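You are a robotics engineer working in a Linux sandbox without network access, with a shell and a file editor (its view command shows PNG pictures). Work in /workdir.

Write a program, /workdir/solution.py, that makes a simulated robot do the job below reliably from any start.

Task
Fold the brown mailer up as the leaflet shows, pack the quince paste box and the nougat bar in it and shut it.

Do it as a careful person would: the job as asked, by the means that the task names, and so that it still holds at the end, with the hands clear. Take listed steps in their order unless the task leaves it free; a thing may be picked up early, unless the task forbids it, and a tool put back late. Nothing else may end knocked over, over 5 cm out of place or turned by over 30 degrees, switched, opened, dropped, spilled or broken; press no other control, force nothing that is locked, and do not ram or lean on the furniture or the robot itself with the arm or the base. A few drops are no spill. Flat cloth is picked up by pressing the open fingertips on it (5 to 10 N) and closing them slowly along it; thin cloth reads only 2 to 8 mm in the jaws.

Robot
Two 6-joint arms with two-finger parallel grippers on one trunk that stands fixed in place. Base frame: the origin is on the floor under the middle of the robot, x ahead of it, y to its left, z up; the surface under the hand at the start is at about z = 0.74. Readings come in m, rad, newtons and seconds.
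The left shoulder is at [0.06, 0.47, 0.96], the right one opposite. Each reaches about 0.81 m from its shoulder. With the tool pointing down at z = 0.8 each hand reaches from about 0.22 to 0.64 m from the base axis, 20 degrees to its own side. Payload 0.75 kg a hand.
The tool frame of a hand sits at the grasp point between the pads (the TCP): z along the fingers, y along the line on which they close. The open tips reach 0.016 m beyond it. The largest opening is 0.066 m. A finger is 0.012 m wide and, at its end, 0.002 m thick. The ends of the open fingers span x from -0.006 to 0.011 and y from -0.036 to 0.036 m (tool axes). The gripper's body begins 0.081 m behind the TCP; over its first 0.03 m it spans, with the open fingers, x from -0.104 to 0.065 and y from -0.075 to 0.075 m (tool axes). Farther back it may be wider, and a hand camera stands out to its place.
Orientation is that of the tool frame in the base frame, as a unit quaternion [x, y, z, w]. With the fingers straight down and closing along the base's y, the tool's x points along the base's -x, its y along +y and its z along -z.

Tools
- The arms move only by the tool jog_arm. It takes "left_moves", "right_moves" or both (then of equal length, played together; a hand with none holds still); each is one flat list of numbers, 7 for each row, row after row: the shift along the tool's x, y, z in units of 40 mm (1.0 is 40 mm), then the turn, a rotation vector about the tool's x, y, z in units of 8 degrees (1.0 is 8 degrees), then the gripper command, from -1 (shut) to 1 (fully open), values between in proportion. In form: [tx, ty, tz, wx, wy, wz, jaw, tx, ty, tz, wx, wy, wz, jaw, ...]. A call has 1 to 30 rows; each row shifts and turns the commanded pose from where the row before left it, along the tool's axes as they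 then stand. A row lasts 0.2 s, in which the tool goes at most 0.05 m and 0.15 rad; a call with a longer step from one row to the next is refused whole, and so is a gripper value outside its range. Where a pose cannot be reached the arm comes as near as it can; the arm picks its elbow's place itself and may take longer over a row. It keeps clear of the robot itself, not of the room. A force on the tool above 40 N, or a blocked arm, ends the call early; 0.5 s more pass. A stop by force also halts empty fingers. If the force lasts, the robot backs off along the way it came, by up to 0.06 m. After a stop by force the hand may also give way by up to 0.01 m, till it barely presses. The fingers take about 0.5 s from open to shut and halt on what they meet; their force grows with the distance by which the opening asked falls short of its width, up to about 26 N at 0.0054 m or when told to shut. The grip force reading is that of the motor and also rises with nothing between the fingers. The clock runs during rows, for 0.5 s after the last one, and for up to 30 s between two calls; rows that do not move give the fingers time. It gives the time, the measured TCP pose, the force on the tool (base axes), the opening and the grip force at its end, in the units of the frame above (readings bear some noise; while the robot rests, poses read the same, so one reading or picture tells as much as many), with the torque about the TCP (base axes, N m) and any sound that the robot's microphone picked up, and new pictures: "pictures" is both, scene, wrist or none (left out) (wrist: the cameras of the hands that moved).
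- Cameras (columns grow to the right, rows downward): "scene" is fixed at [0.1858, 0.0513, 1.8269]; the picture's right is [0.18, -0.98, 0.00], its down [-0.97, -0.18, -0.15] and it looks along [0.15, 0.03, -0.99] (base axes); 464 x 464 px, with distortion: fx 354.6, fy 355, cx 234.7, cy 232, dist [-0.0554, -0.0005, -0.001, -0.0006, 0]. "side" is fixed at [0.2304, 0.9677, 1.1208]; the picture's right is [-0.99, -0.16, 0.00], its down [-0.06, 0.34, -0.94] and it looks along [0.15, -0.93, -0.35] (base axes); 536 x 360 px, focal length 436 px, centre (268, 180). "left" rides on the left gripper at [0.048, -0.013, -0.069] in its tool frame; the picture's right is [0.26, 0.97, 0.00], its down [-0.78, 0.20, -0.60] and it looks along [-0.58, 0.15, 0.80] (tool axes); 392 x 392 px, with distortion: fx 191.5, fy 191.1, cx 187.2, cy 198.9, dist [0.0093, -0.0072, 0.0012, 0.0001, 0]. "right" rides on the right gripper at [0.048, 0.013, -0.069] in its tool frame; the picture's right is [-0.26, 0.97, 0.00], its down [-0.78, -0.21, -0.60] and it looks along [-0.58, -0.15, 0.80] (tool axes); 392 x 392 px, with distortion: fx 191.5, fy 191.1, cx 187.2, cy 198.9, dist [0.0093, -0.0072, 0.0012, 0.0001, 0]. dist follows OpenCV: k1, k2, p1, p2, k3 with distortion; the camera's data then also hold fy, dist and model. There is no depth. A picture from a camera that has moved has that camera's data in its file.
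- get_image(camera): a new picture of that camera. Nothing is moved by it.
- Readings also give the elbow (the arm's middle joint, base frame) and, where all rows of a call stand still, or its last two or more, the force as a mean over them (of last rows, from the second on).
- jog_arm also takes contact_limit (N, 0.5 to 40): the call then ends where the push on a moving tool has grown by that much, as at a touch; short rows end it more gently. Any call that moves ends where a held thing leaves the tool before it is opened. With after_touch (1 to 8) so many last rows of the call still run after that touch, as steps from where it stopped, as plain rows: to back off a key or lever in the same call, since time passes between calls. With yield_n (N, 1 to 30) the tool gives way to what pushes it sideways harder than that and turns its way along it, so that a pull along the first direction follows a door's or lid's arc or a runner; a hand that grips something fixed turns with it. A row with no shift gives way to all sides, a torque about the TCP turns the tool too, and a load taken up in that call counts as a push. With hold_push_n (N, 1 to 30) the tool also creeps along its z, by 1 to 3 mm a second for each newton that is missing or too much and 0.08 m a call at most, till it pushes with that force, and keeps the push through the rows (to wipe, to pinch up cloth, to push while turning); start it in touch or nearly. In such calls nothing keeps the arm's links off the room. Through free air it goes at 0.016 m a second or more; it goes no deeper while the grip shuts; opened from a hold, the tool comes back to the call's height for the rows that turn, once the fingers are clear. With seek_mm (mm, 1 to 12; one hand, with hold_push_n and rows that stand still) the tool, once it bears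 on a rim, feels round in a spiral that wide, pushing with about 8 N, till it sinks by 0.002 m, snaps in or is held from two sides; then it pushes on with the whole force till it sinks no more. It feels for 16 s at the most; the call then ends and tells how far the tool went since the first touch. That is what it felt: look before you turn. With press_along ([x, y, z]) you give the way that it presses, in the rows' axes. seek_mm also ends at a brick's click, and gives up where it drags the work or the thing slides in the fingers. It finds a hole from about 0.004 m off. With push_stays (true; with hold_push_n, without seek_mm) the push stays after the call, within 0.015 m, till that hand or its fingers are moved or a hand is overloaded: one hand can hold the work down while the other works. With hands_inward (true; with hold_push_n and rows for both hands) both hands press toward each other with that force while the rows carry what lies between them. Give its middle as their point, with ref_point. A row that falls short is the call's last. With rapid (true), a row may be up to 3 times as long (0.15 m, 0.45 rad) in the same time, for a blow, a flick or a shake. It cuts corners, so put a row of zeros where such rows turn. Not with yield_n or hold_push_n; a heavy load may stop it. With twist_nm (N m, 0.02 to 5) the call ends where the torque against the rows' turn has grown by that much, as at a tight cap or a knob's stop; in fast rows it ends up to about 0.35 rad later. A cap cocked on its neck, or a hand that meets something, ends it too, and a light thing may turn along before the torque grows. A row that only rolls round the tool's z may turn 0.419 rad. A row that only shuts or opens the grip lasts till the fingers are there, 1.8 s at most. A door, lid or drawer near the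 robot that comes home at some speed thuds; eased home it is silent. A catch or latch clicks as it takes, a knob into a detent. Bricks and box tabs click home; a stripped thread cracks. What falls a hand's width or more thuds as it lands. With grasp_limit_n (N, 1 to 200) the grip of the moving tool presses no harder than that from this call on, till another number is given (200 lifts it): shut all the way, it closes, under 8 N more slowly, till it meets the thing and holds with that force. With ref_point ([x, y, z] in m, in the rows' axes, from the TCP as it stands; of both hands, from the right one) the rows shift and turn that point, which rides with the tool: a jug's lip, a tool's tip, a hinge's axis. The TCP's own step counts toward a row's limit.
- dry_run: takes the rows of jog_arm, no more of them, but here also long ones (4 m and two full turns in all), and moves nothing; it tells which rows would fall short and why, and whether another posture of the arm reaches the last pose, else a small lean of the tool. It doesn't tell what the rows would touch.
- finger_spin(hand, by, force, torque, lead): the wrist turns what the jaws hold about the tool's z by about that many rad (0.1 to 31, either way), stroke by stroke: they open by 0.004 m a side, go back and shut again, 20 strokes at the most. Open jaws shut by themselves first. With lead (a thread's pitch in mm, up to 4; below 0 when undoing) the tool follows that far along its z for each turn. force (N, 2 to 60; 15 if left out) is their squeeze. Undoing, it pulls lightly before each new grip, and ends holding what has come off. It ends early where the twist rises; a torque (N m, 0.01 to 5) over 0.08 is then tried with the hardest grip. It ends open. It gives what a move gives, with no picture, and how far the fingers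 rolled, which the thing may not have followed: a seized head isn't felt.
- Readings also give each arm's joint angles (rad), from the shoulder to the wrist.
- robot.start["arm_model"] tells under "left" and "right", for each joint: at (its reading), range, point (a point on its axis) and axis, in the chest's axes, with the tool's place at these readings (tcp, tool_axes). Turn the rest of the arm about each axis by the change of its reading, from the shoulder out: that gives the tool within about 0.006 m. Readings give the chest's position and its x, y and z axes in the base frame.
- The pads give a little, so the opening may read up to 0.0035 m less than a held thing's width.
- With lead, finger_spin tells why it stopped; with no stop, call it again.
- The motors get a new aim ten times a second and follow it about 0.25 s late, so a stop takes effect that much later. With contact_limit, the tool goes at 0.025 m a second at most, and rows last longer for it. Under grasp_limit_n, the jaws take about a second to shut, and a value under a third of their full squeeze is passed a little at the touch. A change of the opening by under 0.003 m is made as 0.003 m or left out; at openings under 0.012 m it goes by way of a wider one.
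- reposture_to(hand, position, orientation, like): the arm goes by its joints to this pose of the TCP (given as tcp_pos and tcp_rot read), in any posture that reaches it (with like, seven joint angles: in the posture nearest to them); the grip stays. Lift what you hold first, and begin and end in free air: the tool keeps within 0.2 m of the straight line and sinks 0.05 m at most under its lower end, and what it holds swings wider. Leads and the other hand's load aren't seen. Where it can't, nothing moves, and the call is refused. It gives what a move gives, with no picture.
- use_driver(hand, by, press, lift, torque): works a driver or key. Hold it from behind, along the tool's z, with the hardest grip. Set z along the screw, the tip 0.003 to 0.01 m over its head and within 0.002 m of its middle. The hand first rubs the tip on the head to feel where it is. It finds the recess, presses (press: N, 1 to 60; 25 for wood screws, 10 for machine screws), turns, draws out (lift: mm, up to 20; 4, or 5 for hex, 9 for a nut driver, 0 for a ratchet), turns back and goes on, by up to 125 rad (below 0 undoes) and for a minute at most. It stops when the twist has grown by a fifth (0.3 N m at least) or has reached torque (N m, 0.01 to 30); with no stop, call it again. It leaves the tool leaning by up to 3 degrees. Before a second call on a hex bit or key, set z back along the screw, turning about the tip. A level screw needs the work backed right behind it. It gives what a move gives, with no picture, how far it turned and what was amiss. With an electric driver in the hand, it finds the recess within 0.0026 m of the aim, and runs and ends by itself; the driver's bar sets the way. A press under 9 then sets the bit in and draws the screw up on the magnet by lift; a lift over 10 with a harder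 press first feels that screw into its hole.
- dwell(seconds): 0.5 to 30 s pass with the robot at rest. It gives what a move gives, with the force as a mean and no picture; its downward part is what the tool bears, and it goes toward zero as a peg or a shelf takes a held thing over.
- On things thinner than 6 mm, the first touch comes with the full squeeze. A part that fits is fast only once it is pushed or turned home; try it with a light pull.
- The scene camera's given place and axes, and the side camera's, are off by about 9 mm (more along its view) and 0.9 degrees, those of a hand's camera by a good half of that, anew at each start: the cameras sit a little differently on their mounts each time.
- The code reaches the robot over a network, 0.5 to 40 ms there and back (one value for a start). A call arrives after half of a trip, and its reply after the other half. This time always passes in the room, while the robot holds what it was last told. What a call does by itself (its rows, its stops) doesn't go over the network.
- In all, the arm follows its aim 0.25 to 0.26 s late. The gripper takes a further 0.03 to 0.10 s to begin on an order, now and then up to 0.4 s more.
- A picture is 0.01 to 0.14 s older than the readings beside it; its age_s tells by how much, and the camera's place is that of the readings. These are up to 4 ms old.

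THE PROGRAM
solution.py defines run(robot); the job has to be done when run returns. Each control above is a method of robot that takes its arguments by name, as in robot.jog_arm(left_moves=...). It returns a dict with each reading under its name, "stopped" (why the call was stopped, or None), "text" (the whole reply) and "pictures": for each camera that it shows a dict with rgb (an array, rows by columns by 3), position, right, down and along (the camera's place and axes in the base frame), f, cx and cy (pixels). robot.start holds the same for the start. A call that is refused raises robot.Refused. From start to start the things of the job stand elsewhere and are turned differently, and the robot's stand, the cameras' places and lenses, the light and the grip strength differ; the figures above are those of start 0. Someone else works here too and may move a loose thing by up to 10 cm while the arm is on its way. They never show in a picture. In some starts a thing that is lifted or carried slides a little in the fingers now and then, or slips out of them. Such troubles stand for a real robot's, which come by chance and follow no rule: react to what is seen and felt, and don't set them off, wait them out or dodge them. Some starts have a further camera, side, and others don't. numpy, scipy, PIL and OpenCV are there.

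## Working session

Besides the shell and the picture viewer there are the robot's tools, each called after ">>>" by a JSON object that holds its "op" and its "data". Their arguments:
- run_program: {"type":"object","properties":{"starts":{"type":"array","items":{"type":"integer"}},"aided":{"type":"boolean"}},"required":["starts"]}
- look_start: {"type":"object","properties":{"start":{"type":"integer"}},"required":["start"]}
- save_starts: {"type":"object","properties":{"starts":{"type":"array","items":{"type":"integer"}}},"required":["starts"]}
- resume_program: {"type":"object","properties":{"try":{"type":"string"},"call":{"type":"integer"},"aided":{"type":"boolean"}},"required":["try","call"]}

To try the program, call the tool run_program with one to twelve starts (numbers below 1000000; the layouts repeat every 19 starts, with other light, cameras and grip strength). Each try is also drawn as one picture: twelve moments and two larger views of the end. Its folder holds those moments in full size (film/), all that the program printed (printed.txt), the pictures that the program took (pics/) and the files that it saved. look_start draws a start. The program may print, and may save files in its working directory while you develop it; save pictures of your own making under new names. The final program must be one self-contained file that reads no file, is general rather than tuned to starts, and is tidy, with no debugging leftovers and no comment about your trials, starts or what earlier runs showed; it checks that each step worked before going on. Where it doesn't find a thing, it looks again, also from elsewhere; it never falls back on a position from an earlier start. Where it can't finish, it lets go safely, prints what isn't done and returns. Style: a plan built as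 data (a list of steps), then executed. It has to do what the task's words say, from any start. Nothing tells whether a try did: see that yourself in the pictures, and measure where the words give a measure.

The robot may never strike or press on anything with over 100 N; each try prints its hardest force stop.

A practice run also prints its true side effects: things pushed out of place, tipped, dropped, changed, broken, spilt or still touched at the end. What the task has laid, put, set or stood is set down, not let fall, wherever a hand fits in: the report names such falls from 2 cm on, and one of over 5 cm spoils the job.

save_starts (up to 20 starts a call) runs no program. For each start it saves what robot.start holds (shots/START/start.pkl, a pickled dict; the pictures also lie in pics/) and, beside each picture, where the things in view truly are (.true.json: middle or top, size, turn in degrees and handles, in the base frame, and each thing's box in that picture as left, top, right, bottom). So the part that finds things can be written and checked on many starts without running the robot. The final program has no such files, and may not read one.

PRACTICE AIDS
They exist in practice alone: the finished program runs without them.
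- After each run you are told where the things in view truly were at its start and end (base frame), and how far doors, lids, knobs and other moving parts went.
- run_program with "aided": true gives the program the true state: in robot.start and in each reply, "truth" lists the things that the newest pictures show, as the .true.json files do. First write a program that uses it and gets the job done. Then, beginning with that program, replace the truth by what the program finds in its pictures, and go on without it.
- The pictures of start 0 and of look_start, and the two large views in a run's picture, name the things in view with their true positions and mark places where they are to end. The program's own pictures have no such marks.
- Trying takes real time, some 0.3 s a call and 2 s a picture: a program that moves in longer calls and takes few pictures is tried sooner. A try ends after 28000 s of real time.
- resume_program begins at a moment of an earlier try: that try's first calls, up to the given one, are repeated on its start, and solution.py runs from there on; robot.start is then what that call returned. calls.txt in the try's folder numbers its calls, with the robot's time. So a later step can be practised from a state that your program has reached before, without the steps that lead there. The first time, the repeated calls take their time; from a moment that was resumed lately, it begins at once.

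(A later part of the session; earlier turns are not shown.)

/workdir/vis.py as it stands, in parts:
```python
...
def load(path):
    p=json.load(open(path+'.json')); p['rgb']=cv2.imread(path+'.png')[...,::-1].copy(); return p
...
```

```bash
cd /workdir && cat geo.py st.py solution.py
```

```text
import numpy as np, cv2, kin
from scipy.spatial.transform import Rotation as Rot
from scipy.spatial import ConvexHull
from lib import rx,ry,rz,lean,D
MID=1.5
def rect(x0,x1,y0,y1): return [(x0,y0),(x1,y0),(x1,y1),(x0,y1)]
EAR=[(59,90),(116,90),(114.5,115),(101,140.3),(63,140.3),(59,136)]
# name: parent, hinge point, axis, outline
P={'floor':(None,None,None,rect(-56.5,56.5,-93.1,93.1)),
 'front':('floor',(-56.5,0),(0,1),rect(-117.8,-56.5,-90,90)),
 'back':('floor',(56.5,0),(0,-1),rect(56.5,119.8,-90,90)),
 'lid':('back',(119.8,0),(0,-1),rect(119.8,229,-82,82)),
 'tuck':('lid',(229,0),(0,-1),[(229,-76),(268,-76),(277,-72),(282,-66),(284,-59),(284,59),(282,66),(277,72),(268,76),(229,76)])}
for s,n in((1,'L'),(-1,'R')):
    m=lambda o,a=1:[(x*a,y*s) for x,y in o][::int(a*s)]
    P['fear'+n]=('front',(0,90*s),(s,0),m(EAR,-1));P['bear'+n]=('back',(0,90*s),(s,0),m(EAR))
    P['wing'+n]=('lid',(0,82*s),(s,0),m([(122,82),(221,82),(203,134.4),(167,134.4),(152.2,124.7),(137.3,112.7),(128.5,102.6),(123.4,92)]))
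    P['outer'+n]=('floor',(0,93.1*s),(s,0),m(rect(-57.3,57.3,93.1,156.1)))
    P['top'+n]=('outer'+n,(0,156.1*s),(s,0),m(rect(-54,54,156.1,163)))
    P['inner'+n]=('top'+n,(0,163*s),(s,0),m([(-53.4,163),(53.4,163),(50.6,221.6),(-50.6,221.6)]))
def frame(name,A):
    """(origin, rotation) taking flat coordinates of a panel to the mailer frame"""
    par,h,ax,_=P[name]
    if par is None: return np.zeros(3),np.eye(3)
    o,R=frame(par,A);Q=Rot.from_rotvec(np.array([*ax,0.])*np.radians(A.get(name,0))).as_matrix();h=np.array([*h,MID])
    return o+R@(h-Q@h),R@Q
def on(name,A,p,R=None):
    o,Q=frame(name,A);p=o+Q@np.array(p,float)
    return p if R is None else (p,Q@R)
def slab(name,A):
    o,R=frame(name,A);return np.array([(x,y,z) for z in(0,3) for x,y in P[name][3]])@R.T+o
def cub(x0,x1,y0,y1,z0,z1): return np.array([(x,y,z) for x in(x0,x1) for y in(y0,y1) for z in(z0,z1)],float)
def hand(w,sg):
    H={}
    for s in(1,-1):
        H['f+' if s>0 else 'f-']=np.array([(x-3.5,s*(w/2+y),-z) for z,xs,t in((0,(-2,9),2),(62,(-36,26),35),(75,(-33,26),41),(88,(-30,26),41)) for x in xs for y in(0,t)],float)
    H['rail']=cub(-30,24,-76,76,-118,-88);H['cam']=cub(20,62,-13*sg-14,-13*sg+14,-105,-78);H['dummy']=cub(-114,-50,-31,31,-160,-103);H['body']=cub(-50,30,-38,38,-250,-118)
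    return H
def dist(A,B):
    """signed distance of two convex point sets (approx. for overlap)"""
    M=(A[:,None]-B[None]).reshape(-1,3);lo=np.maximum(M.min(0),-M.max(0)).max()
    if lo>40: return lo
    return ConvexHull(M,qhull_options='QJ').equations[:,3].max()
MY=np.diag([1.,-1,1])
def mirror(wp,sg):
    if sg>0: return wp
    return (np.array(wp[0],float)*[1,-1,1],MY@wp[1]@MY,*wp[2:3],*[np.array(f,float)*[1,-1,1] for f in wp[3:]])
def solid(wp,sg):
    w=33*((wp[2] if len(wp)>2 and wp[2] is not None else -1)+1);return {k:v@wp[1].T+wp[0] for k,v in hand(w,sg).items()}
def joints(h,wp,c,M=np.eye(3)):
    R=M@wp[1];return kin.ik(h,np.array([*c[:2],.74])+M@np.array(wp[0],float)/1000-R@[.0035,0,.0137],R)
def check(A,left=None,right=None,c=(.37,0),lim=8):
    W={k:slab(k,A) for k in P};W['deck']=cub(-400,180-c[0]*1000,-700,700,33,94);W['table']=cub(-160,600,-700,700,-30,0)
    out=[];Hs={}
    for h,wp,sg in(('left',left,1),('right',right,-1)):
        if wp is None: continue
        Hs[h]=solid(wp,sg);q=joints(h,wp,c)
        out.append(f"{h[0].upper()}:"+('UNREACH' if q is None else f"m{np.degrees(kin.margin(q)):.0f} q3={np.degrees(q[2]):.0f} q456={np.round(np.degrees(q[3:])).astype(int).tolist()}"))
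        for k,v in Hs[h].items():
            for n,b in W.items():
                d=dist(v,b)
                if d<lim: out.append(f"{k}/{n}={d:.0f}")
    if len(Hs)==2:
        d=min((dist(a,b),k,n) for k,a in Hs['left'].items() for n,b in Hs['right'].items());out.append(f"hands {d[1]}/{d[2]}={d[0]:.0f}")
    return ' '.join(out)
def draw(A,left=None,right=None,c=(.37,0),views=((180,25),(90,0),(180,89)),s=0.9,size=400):
    S=[(slab(k,A),(110,160,200)) for k in P]
    for wp,sg,col in((left,1,(200,120,100)),(right,-1,(110,190,110))):
        if wp is not None: S+=[(v,col) for v in solid(wp,sg).values()]
    ims=[]
    for az,el in views:
        a,e=np.radians([az,el]);f=np.array([np.cos(a)*np.cos(e),np.sin(a)*np.cos(e),np.sin(e)]);r=np.array([-np.sin(a),np.cos(a),0]);u=np.cross(f,r)
        im=np.full((size,size,3),255,np.uint8);Z=np.full((size,size),-1e9);yy,xx=np.mgrid[:size,:size];ID=np.zeros((size,size),int);k=0
        for V,col in S:
            V=V-[40,0,80];Q=np.c_[V@r*s+size/2,size/2-V@u*s,V@f];hl=ConvexHull(Q,qhull_options='QJ');k+=1
            for t,eq in zip(hl.simplices,hl.equations):
                if eq[2]<1e-3: continue
                m=cv2.fillConvexPoly(np.zeros((size,size),np.uint8),np.round(Q[t,:2]).astype(np.int32),1)>0
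                z=np.clip(-(eq[0]*xx+eq[1]*yy+eq[3])/eq[2],Q[t,2].min(),Q[t,2].max());m&=z>Z;Z[m]=z[m];im[m]=np.array(col)*(0.65+0.35*(eq[2]*.8-eq[1]*.5+eq[0]*.2));ID[m]=k
        im[(ID!=np.roll(ID,1,0))|(ID!=np.roll(ID,1,1))]=0;ims.append(im)
    return np.hstack(ims)
from mv import *
def setpose(g,x,y,yaw=0): g.c=np.array([x,y,.74]);g.M=rz(yaw)
def now(g,name):
    return [t['now'] for t in g.r['truth'] if t['name']=='brown mailer '+name]
def hold(g,h,p,R,jaw,N=26,side=(0,0),up=80):
    p=np.array(p,float)
    g.move(**{h:[(p+[0,0,up],R,jaw),(p+[0,0,12],R,jaw)]})
    g.move(**{h:[(p+[0,0,2],R,jaw),(p+[0,0,2],R,jaw,[0,0,-N/2]),(p+[0,0,2],R,jaw,[0,0,-N]),(p+[0,0,2],R,jaw,[*side,-N])]},v=5,tag='hold')
def unhold(g,h,up=80):
    p,R=g.goal(h);j=g.arm[h].jaw
    g.move(**{h:[(p,R,j,[0,0,-12]),(p+[0,0,1],R,j),(p+[0,0,12],R,j),(p+[0,0,up],R,j)]})
def pry(g,sg,hinge,u,r,N,top,kap,lam=5,cam=1,up=90,turn=0,N0=None):
    h='left' if sg>0 else 'right';mv=lambda wps,**k:g.move(**{h:[mirror(w,sg) for w in wps]},**k)
    f=lambda p,F=(0,0,0),t=0:fin(p,pad(u,lam-t,cam),cam,1,F);o=np.array([*hinge,0.]);U=rad(u,0);e=o+U*r;N0=N0 or N
    mv([f(e+U*10+Z*up),f(e+U*8+Z*12)])
    mv([f(e+U*5+Z*4),f(e+U*5,-2*Z),f(e+U*4-Z,-8*Z),f(e-Z,-4*Z-4*U),f(e-U-Z,-min(N0,10)*U-4*Z)]+[f(e-U-Z,-N0*U-Z*k) for k in(13,22,22,13,5)],v=3,tag='in',pic='wrist')
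    n=int(np.ceil(top/5))
    mv([f(o+rad(u,a)*(r-1),-rad(u,a)*np.interp(a,[0,20],[N0,N])+rad(u,a+90)*kap*el(a)/r,min(turn,a)) for a in np.linspace(0,top,n+1)],v=50,tag='lift')
    back=top*.4
    mv([f(o+rad(u,top)*(r-1),t=turn),f(o+rad(u,back)*(r+6),t=turn*.5),f(o+rad(u,back)*(r+15)+Z*10)],v=8,tag='off',pic='wrist')
RW=frame('wingL',dict(wingL=48))[1].T@pad((0,1),42)
def back1(g):
    H=lean(0,0,179);H0=lean(90,30,90)
    g.sync('right',[150,-100,150],H0);g.sync('left',[150,200,150],D)
    hold(g,'right',[175,-55,3],H0,1,24,(0,6))
    pry(g,1,(182,82),(0,1),52.4,14,35,KAP*99)
    u=(0,1);o=np.array([182,82,1.5]);f=scoop(g,1,(182,82),u,52.4);A=pad(u,42)
    tip=lambda a:o+rad(u,a)*52-rad(u,48)*15-rad(u,a+90)*1.5
    g.move(left=[f(tip(a)) for a in(20,30,40,48)],v=5,tag='up')
    g.move(left=[fin(o+rad(u,48)*r-rad(u,138)*2,A,1,j) for r,j in((37,0.3),(15,-.3))],v=5,tag='slide')
    g.move(left=[(o+rad(u,48)*15,A,j) for j in(-.6,-1,-1,-1)],tag='pinch',pic='wrist')
    unhold(g,'right',40)
    g.move(right=[([-15,-30,60],H,1)],w=.14)
    hold(g,'right',[-15,-15,0],H,1,26,up=40)
    g.move(left=[(*on('wingL',dict(back=b,lid=l,wingL=w),[182,97,1.5],RW),-1) for b,l,w in((15,-8,45),(35,-15,35),(60,-20,18),(80,-20,5),(102,-20,0))],v=8,w=.08,tag='lifted',pic='wrist')
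    g.r=g.robot.dwell(seconds=8)
    S=dict(back=54,lid=-3)
    g.move(left=[(*on('wingL',dict(back=b,lid=l),[182,97,1.5],RW),-1) for b,l in((80,-12),(54,-3))],v=8,w=.08,tag='back')
    g.move(left=[(*on('lid',S,[182,y,1.5],RW),0) for y in(97,97,170)],v=20,tag='open',pic='wrist')
def drag(g,h,to,yaw=0,N=15):
    """move the blank so that its centre is at base position to"""
    p,R=g.goal(h);j=g.arm[h].jaw
    Q=g.M.T@rz(yaw);d=(np.array([*to,.74])-g.c)@g.M*1000;F=d/np.linalg.norm(d)*N*.55-Z*N
    g.move(**{h:[(p,R,j,-Z*N),(p,R,j,F),(d+Q@p,Q@R,j,F),(d+Q@p,Q@R,j,F),(d+Q@p,Q@R,j,-Z*N)]},v=10,w=.03,tag='drag')
def sweep(o,u,r,a,lam,depth=12,kap=0):
    """outer fingertip position and force that hold a flap at angle a"""
    p=o+rad(u,a)*r-rad(u,max(a,90-lam))*depth-rad(u,a+90)*1.5
    p[2]=max(p[2],1.5)
    return p,rad(u,a+90)*kap*el(a)/(r-depth*(a>90-lam))
def front(g):
    HF=lean(90,25,-90)
    g.move(right=[([0,-90,130],g.goal('right')[1],-1)])
    g.sync('right',[10,-90,130],HF)
    hold(g,'right',[30,-58,0],HF,-1,26,(-8,0))
    u=(-1,0)
    g.sync('left',[-90,60,150],pad(u,5,-1))
    pry(g,1,(-56.5,-28),u,61.3,18,52,KAP*180,cam=-1)
    o=np.array([-56.5,35,1.5]);A=lambda lam:rx(-15)@pad(u,lam,-1)
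    g.move(left=[fin([-130,35,30],A(8),-1),fin([-124,35,8],A(8),-1)],v=15,tag='under',pic='wrist')
    for aa in((22,30,40,50,60),(70,80,90,100),(110,120,130,140,148)):
        w=[]
        for a in aa:
            lam=np.interp(a,[22,60],[8,15]);p,F=sweep(o,u,61.3,a,lam,np.interp(a,[22,60],[17,12]),kap=KAP*180)
            w.append(fin(p,A(lam),-1,np.interp(a,[60,120],[1,0]),F*np.interp(a,[22,60],[.3,1])))
        g.move(left=w,v=6,tag=f'push {a}',pic='wrist');g.look('side')
    g.r=g.robot.dwell(seconds=11);g.look('side')
    w=[]
    for a in(135,120,105,90,75):
        p,F=sweep(o,u,61.3,a,15);w.append(fin(p,A(15),-1,0 if a>110 else 1,rad(u,a+90)*max(0,a-90)/60*10))
    g.move(left=w+[fin(p+[-5,0,70],A(15),-1)],v=10,tag='ease',pic='wrist');g.look('side')
def back2(g):
    S=dict(back=43,lid=0);H=lean(0,0,179)
    unhold(g,'right',100)
    g.move(left=[([-40,200,170],g.goal('left')[1],1)],right=[([0,-90,130],g.goal('right')[1],-1)])
    g.sync('right',[-5,-40,130],H)
    hold(g,'right',[-10,-5,0],H,1,26,(5,0))
    g.sync('left',*on('lid',S,[185,200,20],RW))
    g.move(left=[(*on('lid',S,[185,y,1.5],RW),j) for y,j in((170,1),(66,1))],v=20,tag='on',pic='wrist')
    g.move(left=[(*on('lid',S,[185,66,1.5],RW),j) for j in(0,-.6,-1,-1)],tag='pinch',pic='wrist')
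    for b,l in((52,-15),(68,-38),(82,-54),(96,-64),(108,-70),(130,-72),(146,-76),(158,-80)):
        F=zforce(b,l,65,20,43)*(.75 if b<110 else 1)
        if b>140: F=np.array([-2,0,-22-(b>150)*4.])
        g.move(left=[(*on('lid',dict(back=b,lid=l),[185,66,1.5],RW),-1,F)],v=5,w=.05,tag=f'b{b} l{l} F{F.round()}',pic='wrist')
        if b==108:
            g.look('side');unhold(g,'right',80)
            g.move(right=[([-45,-40,120],H,1),([-45,-200,150],H,1)],tag='holder off',pic='wrist')
    g.look('side');g.r=g.robot.dwell(seconds=12);g.look('side')
    g.move(left=[(*on('lid',dict(back=b,lid=l),[185,66,1.5],RW),-1,zforce(b,l,65,20)*k) for b,l,k in((140,-74,.9),(128,-66,.66),(108,-56,.33),(92,-46,0))],v=8,w=.08,tag='ease',pic='wrist')
    S=dict(back=92,lid=-46)
    g.move(left=[(*on('lid',S,[185,y,1.5],RW),.3) for y in(66,66,66,170)],v=20,tag='open',pic='both')
    g.look('side')
def earway(e,a,z=18,r=40):
    """closed tip pose and force that hold the left front (e=-1) or back (e=1) ear at angle a"""
    d=np.array([-e*np.sin(np.radians(a)),np.cos(np.radians(a)),0]);n=np.array([-e*d[1],e*d[0],0]);yaw=(e>0)*np.interp(a,[0,80],[0,22])
    return np.array([e*(58.5+3*(e>0)),90,z])+d*r-n*np.interp(a,[0,60,90],[10,6,5]),lean(-90+yaw,40,-90+yaw),-1,n*KAP*57*el(max(a,0))/r
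HE=lean(90,8,-90)
def ear(g,sg,e,top=125):
    h='left' if sg>0 else 'right';mv=lambda wps,**k:g.move(**{h:[mirror(w,sg) for w in wps]},**k)
    R=earway(e,0)[1];p=np.array([(-102,126)[e>0],(120,113)[e>0],17.])
    mv([(p+[0,70,40],R,-1),(p+[0,35,5],R,-1),(p,R,-1)],v=20,tag='ear')
    for aa in((-20,0,20,40,60),(80,100,112,top)):
        mv([earway(e,a) for a in aa],v=8,tag=f'ear {aa[-1]}',pic='wrist')
    g.r=g.robot.dwell(seconds=10);g.look('side')
    p,R=earway(e,55)[:2]
    mv([earway(e,a)[:3] for a in(100,75,55)]+[(p+[0,60,40],R,-1)],v=15,tag='ear off',pic='wrist')
def ears(g,sg):
    h,o=('left','right')[::sg]
    g.sync(o,*mirror(([0,-90,150],HE),sg));g.sync(h,*mirror(([-40,220,130],earway(-1,0)[1]),sg))
    hold(g,o,*mirror(([0,-45,0],HE),sg),1,20,up=90)
    ear(g,sg,-1);ear(g,sg,1)
    unhold(g,o,120)
def chain(root,mid): return dict(outerL=root,topL=mid/2,innerL=mid/2)
def rollway(root,mid,lam,w,rho=40,x=0):
    """hand pose whose inner fingertip bears on the inner wall's outer face"""
    S=chain(root,mid);R=pad((0,1),lam);eps=90-lam+28;phi=root+mid
    end=on('innerL',S,[x,221.6,0])
    B=end-rad((0,1),max(phi,eps))*(62-rho)
    if B[2]<3: B=end-rad((0,1),eps)*(end[2]-3)/np.sin(np.radians(eps))
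    B=B+R[:,1]*2*(phi<180-lam+20)
    return fin(B,R,-1,w/33-1)[:3]
ROLL=[(0,25,42,0,42),(8,34,42,0,42),(17,41,42,0,42),(28,46,46,0,42),(40,50,52,25,40),(55,55,60,50,38),(70,62,62,47,36),(80,74,48,46,35),(88,90,30,44,35),(90,112,12,39,35),(90,135,0,33,36)]
def side1(g,sg,sq=0):
    h,o=('left','right')[::sg];mv=lambda wps,**k:g.move(**{h:[mirror(w,sg) for w in wps]},**k)
    g.sync(o,*mirror(([0,-70,170],HE),sg))
    hold(g,o,*mirror(([0,-45,0],HE),sg),-.5,26,(0,5*sg))
    if sq: square(g,sg)
    g.sync(h,*mirror(([0,230,150],D),sg))
    u=(0,1);r=62.1;N0,N=7,12;lam=4.5
    f=lambda p,F=(0,0,0),t=0:fin(p,pad(u,lam-t),1,1,F);o=np.array([0,159.5,0.]);U=rad(u,0);e=o+U*r
    mv([f(e+U*10+Z*90),f(e+U*8+Z*12)])
    mv([f(e+U*5+Z*4),f(e+U*5,-2*Z),f(e+U*4-Z,-8*Z),f(e-Z,-4*Z-4*U),f(e-U-Z,-N0*U-4*Z)]+[f(e-U-Z,-N0*U-Z*k) for k in(13,22,22,13,5)],v=3,tag='in',pic='wrist')
    for aa in((0,5),(10,15),(20,25,30),(35,40,45),(50,55,60)):
        mv([f(o+rad(u,a)*(r-1),-rad(u,a)*np.interp(a,[0,20,45,60],[N0,N,N,8])+rad(u,a+90)*KAP*107*el(a/2)/r,np.interp(a,[0,10,30,60],[0,10,10,0])) for a in aa],v=50,tag=f'lift {aa[-1]}',pic='wrist')
    mv([f(o+rad(u,45)*(r-1)),f(o+rad(u,25)*(r+4)),f(o+rad(u,25)*(r+18)+Z*10),f(e+U*25+Z*70)],v=8,tag='off',pic='wrist')
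def side2(g,sg):
    h,o=('left','right')[::sg];mv=lambda wps,**k:g.move(**{h:[mirror(w,sg) for w in wps]},**k)
    p,R,j=rollway(*ROLL[0])
    mv([(p+[0,35,50],R,-1),(p+[0,25,3],R,-1)],tag='ready')
    mv([(p,R,-1)],v=6,tag='under',pic='wrist')
    for s in ROLL[1:]:
        p,R,j=rollway(*s);F=np.array([0,-3,0]) if s[0]>30 else np.zeros(3)
        mv([(p,R,j,F)],v=6,w=.07,tag=f'roll {s}',pic='wrist')
        if s[1] in(62,90,135): g.look('side')
    for w,z in((26,32),(18,28),(12,26),(4,26),(4,26)):
        mv([(*fin([0,94.6,z],D,1,w/33-1)[:3],[0,-3,0])]*2,v=6,tag=f'squeeze {w}',pic='wrist');g.say('   width',g.arm[h].width)
    g.look('side')
    mv([([0,89,26],D,0)]*3+[([0,89,110],D,0)],v=15,tag='open',pic='wrist');g.look('side')
NAMES={'back':'back wall','front':'front wall','lid':'lid','tuck':'tuck flap'}
def state(g):
    S=g.__dict__.setdefault('S',{})
    for tag,r,_ in g.log:
        for t in r.get('truth',[]):
            if 'now' in t: S[t['name'][13:]]=t['now']
    return S
def square(g,sg):
    h,o=('left','right')[::sg];mv=lambda wps,**k:g.move(**{h:[mirror(w,sg) for w in wps]},**k)
    u=(-1,0);A=rx(-15)@pad(u,8,-1);O=np.array([-56.5,45,1.5])
    at=lambda a:fin(O+rad(u,a)*48-rad(u,a+90)*1.5,A,-1,0.3)
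    g.sync(h,*mirror(([-60,70,160],A),sg))
    mv([(at(58)[0]+Z*60,A,.3),at(58)],tag='ready')
    mv([at(92),at(92)],v=6,tag='push')
    mv([at(75),(at(75)[0]+Z*90,A,1)],tag='off',pic='wrist')
    T=state(g);S=dict(back=T['back wall'],lid=T['lid'])
    mv([([0,200,170],A,1)])
    g.sync(h,*mirror(on('lid',S,[185,190,15],RW),sg))
    mv([(*on('lid',S,[185,y,1.5],RW),j) for y,j in((170,1),(72,1))],v=20,tag='on',pic='wrist')
    mv([(*on('lid',S,[185,72,1.5],RW),j) for j in(0,-.6,-1,-1)],tag='pinch')
    S=dict(back=91,lid=-46)
    mv([(*on('lid',S,[185,72,1.5],RW),-1,[-2,0,-2])]*2,v=5,w=.05,tag='square',pic='wrist')
    mv([(*on('lid',S,[185,y,1.5],RW),.3) for y in(72,72,72,170)],v=20,tag='open',pic='wrist');g.look('side')
def rollway(root,top,inner,rho,lam,w,N,x=0):
    """hand pose whose inner fingertip bears on the inner wall's outer face"""
    S=dict(outerL=root,topL=top,innerL=inner);R=pad((0,1),lam);eps=90-lam+28;phi=root+top+inner;u=(0,1)
    end=on('innerL',S,[x,221.6,0])
    B=end-rad(u,max(phi,eps))*(58.6-rho)
    if B[2]<3: B=end-rad(u,eps)*(end[2]-3)/np.sin(np.radians(eps))
    B=B+R[:,1]*np.interp(phi+lam,[180,225],[2,0])
    if w is None: w=(94.6-B[1])/np.cos(np.radians(lam))
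    return fin(B,R,-1,w/33-1,rad(u,phi+90)*N)
ROLL=[(0,1,23,39,42,0,0),(6,4,31,39,42,0,1),(13,7,38,39,42,0,2),(24,10,43,39,46,0,2),(40,10,42,35,50,0,2),(58,10,42,28,45,10,3),(76,10,42,20,38,18,4),(90,15,44,15,30,20,8),
 (90,45,46,14,30,None,9),(90,70,46,14,30,None,9),(90,98,46,14,30,None,9)]
SQ=[(90,95,58,24,18,None,6),(90,92,72,34,5,None,3),(90,90,90,38,0,None,2)]
def side2(g,sg):
    h,o=('left','right')[::sg];mv=lambda wps,**k:g.move(**{h:[mirror(w,sg) for w in wps]},**k)
    p,R,j,F=rollway(*ROLL[0])
    mv([(p+[0,35,50],R,-1),(p+[0,25,3],R,-1)],tag='ready')
    mv([(p,R,-1)],v=6,tag='under',pic='wrist')
    for s in ROLL[1:]:
        mv([rollway(*s)],v=6,w=.07,tag=f'roll {s[:3]}',pic='wrist')
    g.r=g.robot.dwell(seconds=8);g.look(h)
    for s in SQ:
        mv([rollway(*s)],v=6,w=.07,tag=f'sq {s[:3]}',pic='wrist');g.say('   width',g.arm[h].width)
    p,R=g.goal(h);mv([mirror((p,R,-1,[0,0,-6]),sg)]*3,tag='shut',pic='wrist')
    mv([([0,89,26],D,0)]*3+[([0,89,110],D,0)],v=15,tag='open',pic='wrist');g.look('side')
def side2(g,sg):
    h,o=('left','right')[::sg];mv=lambda wps,**k:g.move(**{h:[mirror(w,sg) for w in wps]},**k)
    p,R,j,F=rollway(*ROLL[0])
    mv([(p+[0,35,50],R,-1),(p+[0,25,3],R,-1)],tag='ready')
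    mv([(p,R,-1)],v=6,tag='under',pic='wrist')
    for s in ROLL[1:]:
        mv([rollway(*s)],v=6,w=.07,tag=f'roll {s[:3]}')
    g.r=g.robot.dwell(seconds=8);g.look(h)
    for s in SQ[:2]:
        mv([rollway(*s)],v=6,w=.07,tag=f'sq {s[:3]}')
    for w,z in((25,28),(29,12),(25,12),(22,12),(19,12),(16,12),(12,12),(9,12)):
        mv([fin([0,95,z],D,1,w/33-1)]*2,v=5,tag=f'w{w} z{z}');g.say('   width',g.arm[h].width,g.r[h+'_grasp_force'])
    mv([([0,89,13],D,0)]*3+[([0,89,110],D,0)],v=15,tag='open',pic='wrist')
    R=lean(0,0,90)
    mv([([0,88,110],R,.8),([0,88,75],R,.8)],tag='over',pic='wrist')
    mv([([0,88,66],R,.8,[0,0,-F]) for F in(0,8,16,22,22,22,10,0)],v=4,tag='press')
    mv([([0,88,130],R,.8)],tag='up',pic='wrist')
    unhold(g,o,130)
RW2=rz(-25)@RW
HW=lean(60,8,180)
def wing(g,sg):
    h,o=('left','right')[::sg];mv=lambda wps,**k:g.move(**{h:[mirror(w,sg) for w in wps]},**k)
    S=dict(back=88,lid=-46);at=lambda w,y,j,x=180:(*on('wingL',dict(S,wingL=w),[x+(y-107)*.466,y,1.5],RW2),j)
    g.sync(o,*mirror(([-15,-50,170],HW),sg))
    hold(g,o,*mirror(([-5,-20,0],HW),sg),-1,24,(0,3*sg),up=100)
    g.sync(h,*mirror(at(10,185,0)[:2],sg))
    mv([at(5,160,.3),at(5,107,.3)],v=20,tag='on',pic='wrist')
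    mv([at(5,107,j) for j in(-.3,-1,-1,-1)],tag='pinch',pic='wrist')
    mv([at(w,107,-1) for w in(20,35,50,65,80,92)],w=.08,tag='fold',pic='wrist')
    g.r=g.robot.dwell(seconds=7);g.look('side')
    mv([at(w,107,-1) for w in(75,55)],w=.08,tag='back')
    mv([at(55,107,-.3)]*3+[at(55,165,-.3)],v=15,tag='open',pic='wrist')
    def jaws(y,w,F=0): 
        p,R=on('lid',S,[182,y,-1.5],RW);return (*fin(p,R,1,w/33-1)[:3],[0,-F,0])
    mv([jaws(160,31)],tag='side',pic='wrist')
    for y,w,F in((120,31,0),(105,34,2),(95,39,3),(83,42,5),(65,42,6),(45,42,6),(30,42,2),(30,34,0),(30,27,0)):
        mv([jaws(y,w,F)]*2,v=6,tag=f'y{y} w{w}',pic='wrist')
    g.r=g.robot.dwell(seconds=10);g.look('side')
    mv([jaws(30,64)]*3+[jaws(165,64)],v=15,tag='off',pic='wrist');g.look('side')
    unhold(g,o,140)
def pack(g,sg):
    h=('left','right')[sg<0];mv=lambda wps,**k:g.move(**{h:wps},**k)
    name,w,c,z,t=(('nougat bar',34,-20,22,-13),('quince paste box',46,19,21,15))[sg<0]
    T=[t for t in g.robot.get_image(camera='scene')['truth'] if t['name']==name][0]
    p=(np.array(T['centre'])-g.c)@g.M*1000;yaw=T['yaw']-np.degrees(np.arctan2(g.M[1,0],g.M[0,0]))
    q=lambda p,R:g.arm[h].solve(*g.W((p,R)))
    def q6(p,R):
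        try: return abs(q(p,R)[5])
        except ValueError: return 9
    R=min((lean(0,0,yaw+k) for k in(0,180)),key=lambda R:q6(p,R));P=min((lean(0,t,k) for k in(90,-90)),key=lambda R:q6([c,0,z],R))
    g.sync(h,p+Z*130,R)
    mv([(p+Z*90,R,1)],tag='over',pic='wrist')
    mv([(p+Z*20,R,1),(p,R,1)],v=15,tag='down',pic='wrist')
    mv([(p,R,-1)]*8,tag='grip',pic='wrist',grasp_limit_n=20);g.say(g.arm[h].width,g.r[h+'_grasp_force'])
    mv([(p+Z*20,R,-1),(p+Z*130,R,-1)],v=20,tag='lift',pic='wrist')
    e=np.array([c,0,z]);top=e-P[:,2]*85
    mv([([-10,sg*150,130],P,-1),(top,P,-1)],v=25,tag='carry',pic='wrist');g.say(g.arm[h].width)
    mv([(e-P[:,2]*20,P,-1),(e,P,-1)],v=10,tag='lower',pic='wrist');g.look('side')
    j=(w+6)/33-1
    mv([(e,P,j)]*5,tag='open',pic='wrist',grasp_limit_n=200)
    mv([(e-P[:,2]*20,P,j),(e-P[:,2]*110,P,j),([-20,sg*220,150],P,j)],v=20,tag='out',pic='both')
    for T in g.r['truth']:
        if T['name']==name: g.say(np.round((np.array(T['centre'])-g.c)@g.M*1000),T['yaw'],T['tilt'])
def tuckpinch(l,t,y=62,j=-1,flip=0): return (*on('tuck',dict(back=90,lid=l,tuck=t),[262,y,1.5],RW@rz(180*flip)),j)
def tuckpush(l,t,b,L,w,N=0,y=-35):
    S=dict(back=90,lid=l,tuck=t);p,Q=on('tuck',S,[229+b,y,0],np.eye(3));R=rx(-20)@lean(0,L,-90)
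    side=-np.sign(R[0,1])
    return fin(p+Z*2*Q[2,2]**2,R,side,w/33-1,Q[:,2]*N)
def lidpush(l,d,L,w,N=0,y=-35):
    p,Q=on('lid',dict(back=90,lid=l),[119.8+d,y,0],np.eye(3));R=rx(-20)@lean(0,L,-90)
    return fin(p+Z*2,R,np.sign(R[0,1]),w/33-1,Q[:,2]*N)
HR=lean(90,42,0)
def tuckpush(l,t,b,L,w,N=0,y=-30):
    S=dict(back=90,lid=l,tuck=t);p,Q=on('tuck',S,[229+b,y,0],np.eye(3));R=rx(-26)@lean(0,L,-90)
    return fin(p+Z*2.5*Q[2,2]**2,R,-np.sign(R[0,1]),w/33-1,Q[:,2]*N)
def lidpush(l,d,L,w,N=0,y=-30):
    p,Q=on('lid',dict(back=90,lid=l),[119.8+d,y,0],np.eye(3));R=rx(-26)@lean(0,L,-90)
    return fin(p+Z*2.5,R,np.sign(R[0,1]),w/33-1,Q[:,2]*N)
def tuck(g):
    mv=lambda wps,**k:g.move(left=wps,**k)
    HR=lean(90,72,0);g.sync('right',[-5,-170,150],HR)
    hold(g,'right',[-5,-88.5,67.5],HR,-1,20,(0,3),up=40)
    g.sync('left',*tuckpinch(-48,0,160,0,1)[:2])
    mv([tuckpinch(-48,0,y,.3,1) for y in(130,63)],v=20,tag='on',pic='wrist')
    mv([tuckpinch(-48,0,63,j,1) for j in(-.3,-1,-1,-1)],tag='pinch',pic='wrist')
    for ss in(((-35,12),(-20,30),(0,48)),((15,60),(25,68)),((35,76),(42,80)),((50,85),)):
        mv([tuckpinch(l,t,63,-1,1) for l,t in ss],v=10,w=.08,tag=f'carry {ss[-1]}',pic='wrist')
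    g.r=g.robot.dwell(seconds=8);g.look('side')
    mv([tuckpinch(l,t,63,-1,1) for l,t in((32,66),(14,49))],v=10,w=.08,tag='back')
    mv([tuckpinch(14,49,y,-.2,1) for y in(63,63,63,150)],v=15,tag='open',pic='wrist');g.look('side')
def shut(g):
    mv=lambda wps,**k:g.move(left=wps,**k)
    p,R,j,F=tuckpush(5,45,35,0,45)
    g.sync('left',p+[-10,190,35],R)
    mv([(p+[-10,190,25],R,j),(p+[0,0,20],R,j)],tag='over',pic='wrist')
    for a in((5,45,35,0,45,0),(20,49,35,0,45,0),(36,56,35,3,45,1),(45,62,35,7,45,2),(57,75,33,16,45,4),(59,95,33,18,45,7),(60,113,33,18,45,10),(65,111,31,20,45,10),(70,108,28,22,45,10)):
        mv([tuckpush(*a)],v=6,w=.06,tag=f'{a[:2]}',pic='wrist')
    g.look('side')
    for a in((71,64,20,52,4),(78,64,10,60,5),(85,64,3,64,6),(90,64,0,64,10)):
        mv([lidpush(*a)],v=6,w=.06,tag=f'{a[:2]}',pic='wrist')
    g.r=g.robot.dwell(seconds=12);g.look('side')
    p,R,j,F=lidpush(90,64,0,64)
    mv([(p,R,j),(p+Z*30,R,j),(p+[0,100,100],R,j)],v=10,tag='off',pic='wrist')
    unhold(g,'right',50)
    g.r=g.robot.dwell(seconds=25);g.look('side')
import sys; sys.path.insert(0,'/workdir')
from st import *
def run(robot): start(robot,go,'042_start7')
def go(g):
    locate(g);tuck(g);locate(g);shut(g)
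```

```bash
cd /workdir && cat vis.py flat.py errm3.py mkcal.py t1.py mont.py up.py o.sh; ls runs; python -c "
import numpy as np
print(np.load('S.npy').round(1).tolist())"
```

```text
import numpy as np, cv2, json, pickle
from scipy.spatial.transform import Rotation as Rot
from scipy.optimize import least_squares
np.set_printoptions(precision=3,suppress=True,linewidth=160)
def load(path):
    p=json.load(open(path+'.json')); p['rgb']=cv2.imread(path+'.png')[...,::-1].copy(); return p
def campose(p):
    R=np.array([p['right'],p['down'],p['along']],float).T
    u,_,v=np.linalg.svd(R); return np.array(p['position'],float),u@v
def proj(p,pose,X):
    q=(np.asarray(X)-pose[0])@pose[1]; z=np.maximum(q[...,2],1e-4); x=q[...,0]/z;y=q[...,1]/z
    k1,k2,p1,p2,k3=p.get('dist',[0]*5); r=np.minimum(x*x+y*y,3.0); s=1+r*(k1+r*(k2+r*k3))
    return np.stack([p['cx']+p['f']*(x*s+2*p1*x*y+p2*(r+2*x*x)),p['cy']+p.get('fy',p['f'])*(y*s+p1*(r+2*y*y)+2*p2*x*y)],-1)
def ray(p,pose,uv):
    K=np.array([[p['f'],0,p['cx']],[0,p.get('fy',p['f']),p['cy']],[0,0,1]])
    n=cv2.undistortPoints(np.asarray(uv,float).reshape(-1,1,2),K,np.array(p.get('dist',[0]*5),float)).reshape(-1,2)
    return np.c_[n,np.ones(len(n))]@pose[1].T
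def onplane(p,pose,uv,z):
    d=ray(p,pose,uv); return pose[0]+d*((z-pose[0][2])/d[:,2])[:,None]
def ortho(p,pose,c,M,xr,yr,res,z=0.003):
    xs=np.arange(xr[1],xr[0],-res);ys=np.arange(yr[1],yr[0],-res)
    X=np.stack([*np.meshgrid(xs,ys,indexing='ij'),np.full((len(xs),len(ys)),z)],-1)@M.T+c
    uv=proj(p,pose,X).astype(np.float32)
    return cv2.remap(p['rgb'],uv[...,0],uv[...,1],cv2.INTER_CUBIC)
from vis import *
from scipy.ndimage import map_coordinates, gaussian_filter
HALF=[(-119.2,10),(-119.2,90),(-117,90),(-114,115),(-101,140),(-63,140),(-59.5,136),(-59,91),(-56.5,91),(-56.5,156),(-53,156),(-51,223.5),(-40,223.5),None,(-19,223.5),(19,223.5),None,(40,223.5),(51,223.5),(53,156),(56.5,156),(56.5,91),(59,91),(59.5,136),(63,140),(101,140),(114,115),(117,90),(119.8,90),None,(123.5,92),(128,103),(137,113),(152,125),(167,134),(203,134),(221,82),(229,82),(229,76),(268,76),(277,73),(282.5,68),(285,60),(285,0)]
SLOTS=[[(x0,83),(x0,87),(x1,87),(x1,83),(x0,83)][::-1] for x0,x1 in((-41,-18),(18,41))]
def segs():
    S=[]
    for line in [HALF]+SLOTS:
        for a,b in zip(line,line[1:]):
            if a and b: S.append((a,b))
    return np.array(S,float)
def samples(S,step=4.):
    X=[];N=[];I=[]
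    for i,(a,b) in enumerate(S):
        L=np.linalg.norm(b-a)
        if L<5: continue
        t=(b-a)/L;n=np.array([-t[1],t[0]]);k=max(1,int((L-2)/step))
        for u in (np.arange(k)+.5)/k:
            for sg in(1,-1):
                q=a+t*(1+u*(L-2));X.append([q[0],q[1]*sg,3]);N.append([n[0],n[1]*sg,0]);I.append((i,u))
    return np.array(X)/1000,np.array(N,float),np.array(I)
def feat(p):
    rgb=p['rgb'].astype(np.float32)
    L=np.log(rgb@np.array([0.1,0.3,0.6],np.float32)+8)
    s=cv2.GaussianBlur(rgb,(0,0),1.0)
    warm=((s[...,0]-s[...,2])/(s[...,0]+10)>0.14)&(s[...,0]>45)
    return cv2.GaussianBlur(L,(0,0),0.6),cv2.erode(warm.astype(np.uint8),np.ones((3,3),np.uint8))
def search(p,F,pose,X,N,rng):
    L,ok=F
    uv=proj(p,pose,X);T=np.cross(N,[0,0,1.]);t=proj(p,pose,X+T*1e-3)-uv;t/=np.linalg.norm(t,axis=1)[:,None]+1e-9
    n=np.c_[-t[:,1],t[:,0]];n*=np.sign(((proj(p,pose,X+N*1e-3)-uv)*n).sum(1))[:,None]
    s=np.arange(-rng-1,rng+1.01,0.5)
    pr=0
    for o in(-1,0,1):
        P=uv[:,None]+n[:,None]*s[None,:,None]+t[:,None]*o
        pr=pr+map_coordinates(L,[P[...,1],P[...,0]],order=1,mode='nearest')/3
    g=pr[:,:-2]-pr[:,2:];s=s[1:-1]
    k=np.argmax((np.minimum(g,0.12)+0.05*g)[:,1:-1]*np.exp(-0.5*(s[1:-1]/rng)**2),1)+1;i=np.arange(len(k))
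    for _ in range(2): k=np.clip(k+(g[i,k+1]>g[i,k])-(g[i,k-1]>g[i,k]).astype(int),1,len(s)-2)
    a,b,c=g[i,k-1],g[i,k],g[i,k+1];d=s[k]+0.5*np.clip(0.5*(a-c)/np.minimum(a-2*b+c,-1e-6),-1,1)
    q=uv+n*d[:,None];H,W=L.shape
    ins=(q[:,0]>3)&(q[:,0]<W-4)&(q[:,1]>3)&(q[:,1]<H-4)&(((X-pose[0])@pose[1])[:,2]>0.03)
    qi=np.clip(np.round(q-n*2.5).astype(int),0,W-1);qo=np.clip(np.round(q+n*5).astype(int),0,W-1)
    vis=ins&(ok[qi[:,1],qi[:,0]]>0)&(ok[qo[:,1],qo[:,0]]>0)
    return q,n,vis&(b>0.02),vis
def ap(pose,x): return pose[0]+x[:3],Rot.from_rotvec(x[3:]).as_matrix()@pose[1]
def coarse(p,F,pose,c,M,X,N):
    res=0.002;pad=0.06
    best=(-1,)
    xr=(-0.125-pad,0.29+pad);yr=(-0.23-pad,0.23+pad)
    o=lambda im:ortho({**p,'rgb':im},pose,c,M,xr,yr,res)
    L=cv2.GaussianBlur(o(F[0]),(0,0),1.2);ok=cv2.erode((o(F[1].astype(np.float32))>0.9).astype(np.uint8),np.ones((5,5),np.uint8))
    gx=np.clip(cv2.Sobel(L,cv2.CV_32F,0,1)/8,-.025,.025)*ok;gy=np.clip(cv2.Sobel(L,cv2.CV_32F,1,0)/8,-.025,.025)*ok
    G=np.dstack([gx,gy]).astype(np.float32);m=20
    for a in np.radians(np.arange(-9,9.1,1.5)):
      for sc in(0.88,0.92,0.96,1,1.04,1.08,1.12):
        R=Rot.from_rotvec([0,0,a]).as_matrix();Y=X@R.T*sc;Nn=N@R.T
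        T=np.zeros((G.shape[0]-2*m,G.shape[1]-2*m,2),np.float32)
        i=np.round((xr[1]-Y[:,0])/res).astype(int)-m;j=np.round((yr[1]-Y[:,1])/res).astype(int)-m
        k=(i>=0)&(i<T.shape[0])&(j>=0)&(j<T.shape[1]);T[i[k],j[k]]=Nn[k,:2]
        r=cv2.matchTemplate(G,T,cv2.TM_CCORR);u=np.unravel_index(r.argmax(),r.shape)
        if r.max()>best[0]: best=(r.max(),Y-np.array([u[0]-m,u[1]-m,0])*res)
    Y=best[1].copy();Y[:,2]=0.003;uv=proj(p,pose,Y@M.T+c);W=X@M.T+c
    k=(uv>0).all(1)&(uv<p['rgb'].shape[0]).all(1)
    return ap(pose,least_squares(lambda x:(proj(p,ap(pose,x),W[k])-uv[k]).ravel(),np.zeros(6)).x)
def fit(p,c,M,S=None,pose=None,F=None):
    X,N,I=samples(segs() if S is None else S);F=F or feat(p)
    if pose is None: pose=coarse(p,F,campose(p),c,M,X,N);R=(10,7,5,4,3,2,2)
    else: R=(3,2)
    W=X@M.T+c;Nw=N@M.T
    for rng in R:
        q,n,k,vis=search(p,F,pose,W,Nw,rng)
        if k.sum()<20: return None
        r=least_squares(lambda x:np.r_[((proj(p,ap(pose,x),W[k])-q[k])*n[k]).sum(1),x[:3]*30,x[3:]*5],np.zeros(6),loss='cauchy',f_scale=rng/4)
        pose=ap(pose,r.x)
    e=r.fun[:-6]
    return dict(pose=pose,q=q[k],n=n[k],X=X[k],N=N[k],I=I[k],e=e,good=(abs(e)<0.8).sum(),vis=vis.sum(),J=r.jac)
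def draw(p,f,c,M,s=2):
    im=cv2.resize(p['rgb'][...,::-1],None,fx=s,fy=s,interpolation=cv2.INTER_CUBIC)
    X,N,I=samples(segs())
    for u in proj(p,f['pose'],X@M.T+c):
        if abs(u).max()<2000: cv2.circle(im,tuple(np.round((u+.5)*s-.5).astype(int).tolist()),1,(0,0,255),-1)
    return im
if __name__=='__main__':
    import sys
    out={};ims=[]
    for run in sys.argv[1:]:
        L=pickle.load(open(f'runs/{run}/log.pkl','rb'));out[run]=[]
        for tag,r,cm in L:
            if tag!='cal': continue
            t=[t for t in r['truth'] if t['name']=='brown mailer']
            if t: c=np.array(t[0]['centre'][:2]+[0.74]);M=Rot.from_euler('z',t[0]['yaw']+90,degrees=True).as_matrix()
            h=list(r['pictures'])[0];p=r['pictures'][h];f=fit(p,c,M)
            if f is None: print('fail');continue
            p0=campose(p);dR=f['pose'][1]@p0[1].T;tcp=f['pose'][0]+dR@(np.array(r[h+'_tcp_pos'])-p0[0])
            print(h[0],f['good'],f['vis'],np.median(abs(f['e'])).round(2),((tcp-r[h+'_tcp_pos'])*1000).round(1),np.degrees(Rot.from_matrix(dR).as_rotvec()).round(1))
            out[run].append((h,r,cm,f,c,M));ims.append(draw(p,f,c,M,1))
    pickle.dump(out,open('fits.pkl','wb'))
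    cv2.imwrite('v/a.png',np.vstack([np.hstack(ims[i:i+12:3]) for i in(0,12,24)]))
exec(open('errm.py').read().split('for run in out:')[0])
S=np.load('S.npy')
def model(d,x):
    g=d['g'].sum(0)
    dq=x[6:12]+x[12:18]*g/np.array([1,1,.4,.05,.05,1])+x[18:24]*(d['q']-[.9,.6,1.5,0,1.2,.6])+x[24:30]*np.tanh(d['e']/0.002)
    t,R=kin.fk(d['h'],d['q']+dq)
    B=Rot.from_rotvec(x[33:36]).as_matrix();S0=np.array([.06,.47*kin.SG[d['h']],.8]);t=S0+B@(t-S0)+x[30:33];R=B@R
    return t+R@(d['cam'][0]+x[:3]),R@Rot.from_rotvec(x[3:6]).as_matrix()@d['cam'][1]
for run in out:
  for h in kin.SG:
    its=[it for it in out[run] if it[0]==h and it[3]['good']>0.7*it[3]['vis']]
    Ds=[prep(it) for it in its]
    for d in Ds:
        a=d['f']['pose'];J=d['f']['J'][:-6];Hh=J.T@J/len(J)*20;d['L']=np.linalg.cholesky(Hh+1e-6*np.eye(6)).T
    for name,on in(('off',[]),('grav',[2]),('gain',[2,3]),('dir',[2,4]),('base',[2,5]),('all',[2,3,4,5])):
        sig=np.r_[[.004]*3,[.01]*3,[.03]*6,[.01]*18,[.004]*3,[.01]*3]*np.repeat([1,1]+[1 if i in on else 1e-4 for i in(2,3,4,5)],6)
        def res(z):
            x=z*sig;o=[z*0.5]
            for d in Ds:
                a=model(d,x);b=d['f']['pose'];o.append(d['L']@np.r_[a[0]-b[0],Rot.from_matrix(a[1]@b[1].T).as_rotvec()])
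            return np.concatenate(o)
        r=least_squares(res,np.zeros(36));x=r.x*sig
        E=[]
        for d in Ds:
            a=model(d,x);b=d['f']['pose'];t=kin.fk(h,d['q'])[0];dR=b[1]@a[1].T
            E.append(np.r_[(b[0]+dR@(t-a[0])-t)*1000,np.degrees(Rot.from_matrix(dR).as_rotvec())])
        print(run,h,len(Ds),name,round(r.cost,1),'rms',np.sqrt(np.mean(np.square(E),0)))
    print('  cam',x[:3]*1000,np.degrees(x[3:6]),'base',x[30:33]*1000,np.degrees(x[33:]));print('  ',*np.degrees(x[6:30]).reshape(4,6))
exec(open('errm3.py').read().split('for run in out:\n  for h')[0])
cal={}
for run in out:
  for h in kin.SG:
    Ds=[prep(it) for it in out[run] if it[0]==h and it[3]['good']>0.7*it[3]['vis']]
    for d in Ds:
        J=d['f']['J'][:-6];d['L']=np.linalg.cholesky(J.T@J/len(J)*20+1e-6*np.eye(6)).T
    sig=np.r_[[.004]*3,[.01]*3,[.03]*6,[.01]*18,[.006]*3,[.01]*3]*np.repeat([1,1,1e-4,1e-4,1e-4,1],6)
    def res(z):
        x=z*sig;o=[z*0.5]
        for d in Ds:
            a=model(d,x);b=d['f']['pose'];o.append(d['L']@np.r_[a[0]-b[0],Rot.from_matrix(a[1]@b[1].T).as_rotvec()])
        return np.concatenate(o)
    x=least_squares(res,np.zeros(36)).x*sig
    cal[h]=np.r_[x[:12],x[30:]];print(run,h,cal[h][:3]*1000,np.degrees(cal[h][3:12]),cal[h][12:15]*1000,np.degrees(cal[h][15:]),Ds[0]['cam'])
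  pickle.dump(cal,open(f'cal{run[-1]}.pkl','wb'))
from st import *
import geo,itertools
B=dict(front=88,back=88,lid=-46,**{k+n:90 for k in('fear','bear','outer','top','inner') for n in'LR'})
def clear(A,left,right,c=(.38,.017),skipL=(),skipR=('floor','table')):
    W={k:slab(k,A) for k in geo.P};W['table']=geo.cub(-160,600,-700,700,-30,0);o=[];Hs={}
    for h,wp,sg,skip in(('left',left,1,skipL),('right',right,-1,skipR)):
        if wp is None: continue
        Hs[h]=geo.solid(wp,sg);q=geo.joints(h,wp,c)
        if q is None or kin.margin(q)<.05: return (-99,'reach')
        o+=[(geo.dist(v,b),h[0]+k+'/'+n) for k,v in Hs[h].items() for n,b in W.items() if n not in skip]
    if len(Hs)==2: o+=[(geo.dist(a,b)/2,k+'/'+n) for k,a in Hs['left'].items() for n,b in Hs['right'].items()]
    return min(o)
from geo import slab
if __name__=='__main__':
    A=dict(B,wingL=95,wingR=92);wp=(*on('wingL',A,[185,107,1.5],RW),-1)
    res=[]
    for x,y,roll,az,t in itertools.product((-10,5),(-40,-25),(-90,90,-135,135,180),(90,45),(12,20)):
        res.append((clear(A,wp,(np.array([x,y,3.]),lean(az,t,roll),-1),skipL=list(geo.P)),x,y,roll,az,t))
    for r in sorted(res)[::-1][:10]: print(r)
import sys,cv2,numpy as np
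# usage: mont.py out cols scale files...   (suffix :r rotates 180)
out,cols,s=sys.argv[1],int(sys.argv[2]),float(sys.argv[3])
ims=[]
for f in sys.argv[4:]:
    rot=f.endswith(':r'); f=f[:-2] if rot else f
    im=cv2.imread(f)
    if rot: im=im[::-1,::-1].copy()
    im=cv2.resize(im,None,fx=s,fy=s,interpolation=cv2.INTER_CUBIC if s>1 else cv2.INTER_AREA)
    cv2.putText(im,f.split('/')[-1][:-4],(3,14),0,0.5,(0,255,255),1)
    ims.append(im)
H=max(i.shape[0] for i in ims);W=max(i.shape[1] for i in ims)
ims=[cv2.copyMakeBorder(i,0,H-i.shape[0],0,W-i.shape[1],0) for i in ims]
while len(ims)%cols: ims.append(np.zeros((H,W,3),np.uint8))
cv2.imwrite(out,np.vstack([np.hstack(ims[i:i+cols]) for i in range(0,len(ims),cols)]))
import sys,cv2
# usage: up.py in out scale [x0 y0 x1 y1]
im=cv2.imread(sys.argv[1]); s=float(sys.argv[3])
if len(sys.argv)>4:
    x0,y0,x1,y1=map(int,sys.argv[4:8]); im=im[y0:y1,x0:x1]
cv2.imwrite(sys.argv[2],cv2.resize(im,None,fx=s,fy=s,interpolation=cv2.INTER_CUBIC))
# o.sh run [keep-regex]: compact log
f=$(ls -d runs/$1*)/out.txt
sed -E "s/ (LBE|LFE|RBE|RFE|LOW|ROW${2})=-?[0-9]+//g; s/ t0//" $f | cut -c1-200; tail -1 $(dirname $f)/calls.txt
002_start0
003_start0
004_start7
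005_start7
005_start9
006_start7
007_start7
008_start7
009_start7
010_start7
011_start7
012_start7
013_start7
014_start12
014_start7
015_start7
016_start7
017_start7
018_start7
019_start7
020_start7
021_start7
022_start7
023_start7
024_start7
025_start7
026_start7
027_start7
028_start7
029_start7
030_start7
031_start7
032_start7
033_start7
034_start7
035_start7
036_start7
037_start7
038_start7
039_start7
040_start7
041_start7
042_start7
043_start7
044_start7
[[[-117.7, 10.0], [-117.9, 90.0]], [[-119.2, 90.0], [-117.0, 90.0]], [[-115.8, 89.9], [-114.3, 115.0]], [[-114.3, 115.2], [-100.7, 139.8]], [[-101.0, 140.1], [-63.0, 140.1]], [[-62.9, 140.1], [-59.4, 136.1]], [[-59.2, 136.0], [-59.0, 91.0]], [[-59.0, 91.0], [-56.5, 91.0]], [[-57.4, 91.0], [-57.6, 156.0]], [[-56.5, 156.0], [-53.0, 156.0]], [[-53.6, 156.0], [-50.7, 223.5]], [[-51.0, 221.4], [-40.0, 221.4]], [[-19.0, 221.5], [19.0, 221.7]], [[40.0, 221.8], [51.0, 221.8]], [[50.0, 223.5], [53.3, 156.0]], [[53.0, 156.0], [56.5, 156.0]], [[57.4, 156.0], [57.0, 91.0]], [[56.5, 91.0], [59.0, 91.0]], [[59.1, 91.0], [59.2, 136.0]], [[59.0, 136.4], [62.5, 140.4]], [[63.0, 140.6], [101.0, 140.7]], [[100.9, 140.0], [114.8, 115.4]], [[114.6, 115.1], [116.4, 89.9]], [[117.0, 90.0], [119.8, 90.0]], [[123.3, 92.1], [128.6, 102.8]], [[128.5, 102.5], [137.5, 112.6]], [[137.2, 112.7], [152.2, 124.7]], [[152.2, 124.7], [166.9, 134.1]], [[167.0, 134.4], [203.0, 134.5]], [[202.5, 133.8], [220.8, 81.9]], [[221.0, 81.2], [229.0, 81.2]], [[227.5, 82.0], [227.5, 76.0]], [[229.0, 76.3], [268.0, 76.1]], [[267.7, 75.1], [276.7, 72.1]], [[275.7, 71.5], [281.2, 66.5]], [[282.5, 68.0], [285.0, 60.0]], [[283.7, 60.0], [284.1, -0.0]], [[-41.0, 83.1], [-18.0, 83.1]], [[-18.0, 83.0], [-18.0, 87.0]], [[-18.0, 87.3], [-41.0, 87.3]], [[-41.0, 87.0], [-41.0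, 83.0]], [[18.0, 83.2], [41.0, 83.2]], [[41.0, 83.0], [41.0, 87.0]], [[41.0, 87.4], [18.0, 87.3]], [[18.0, 87.0], [18.0, 83.0]]]
```

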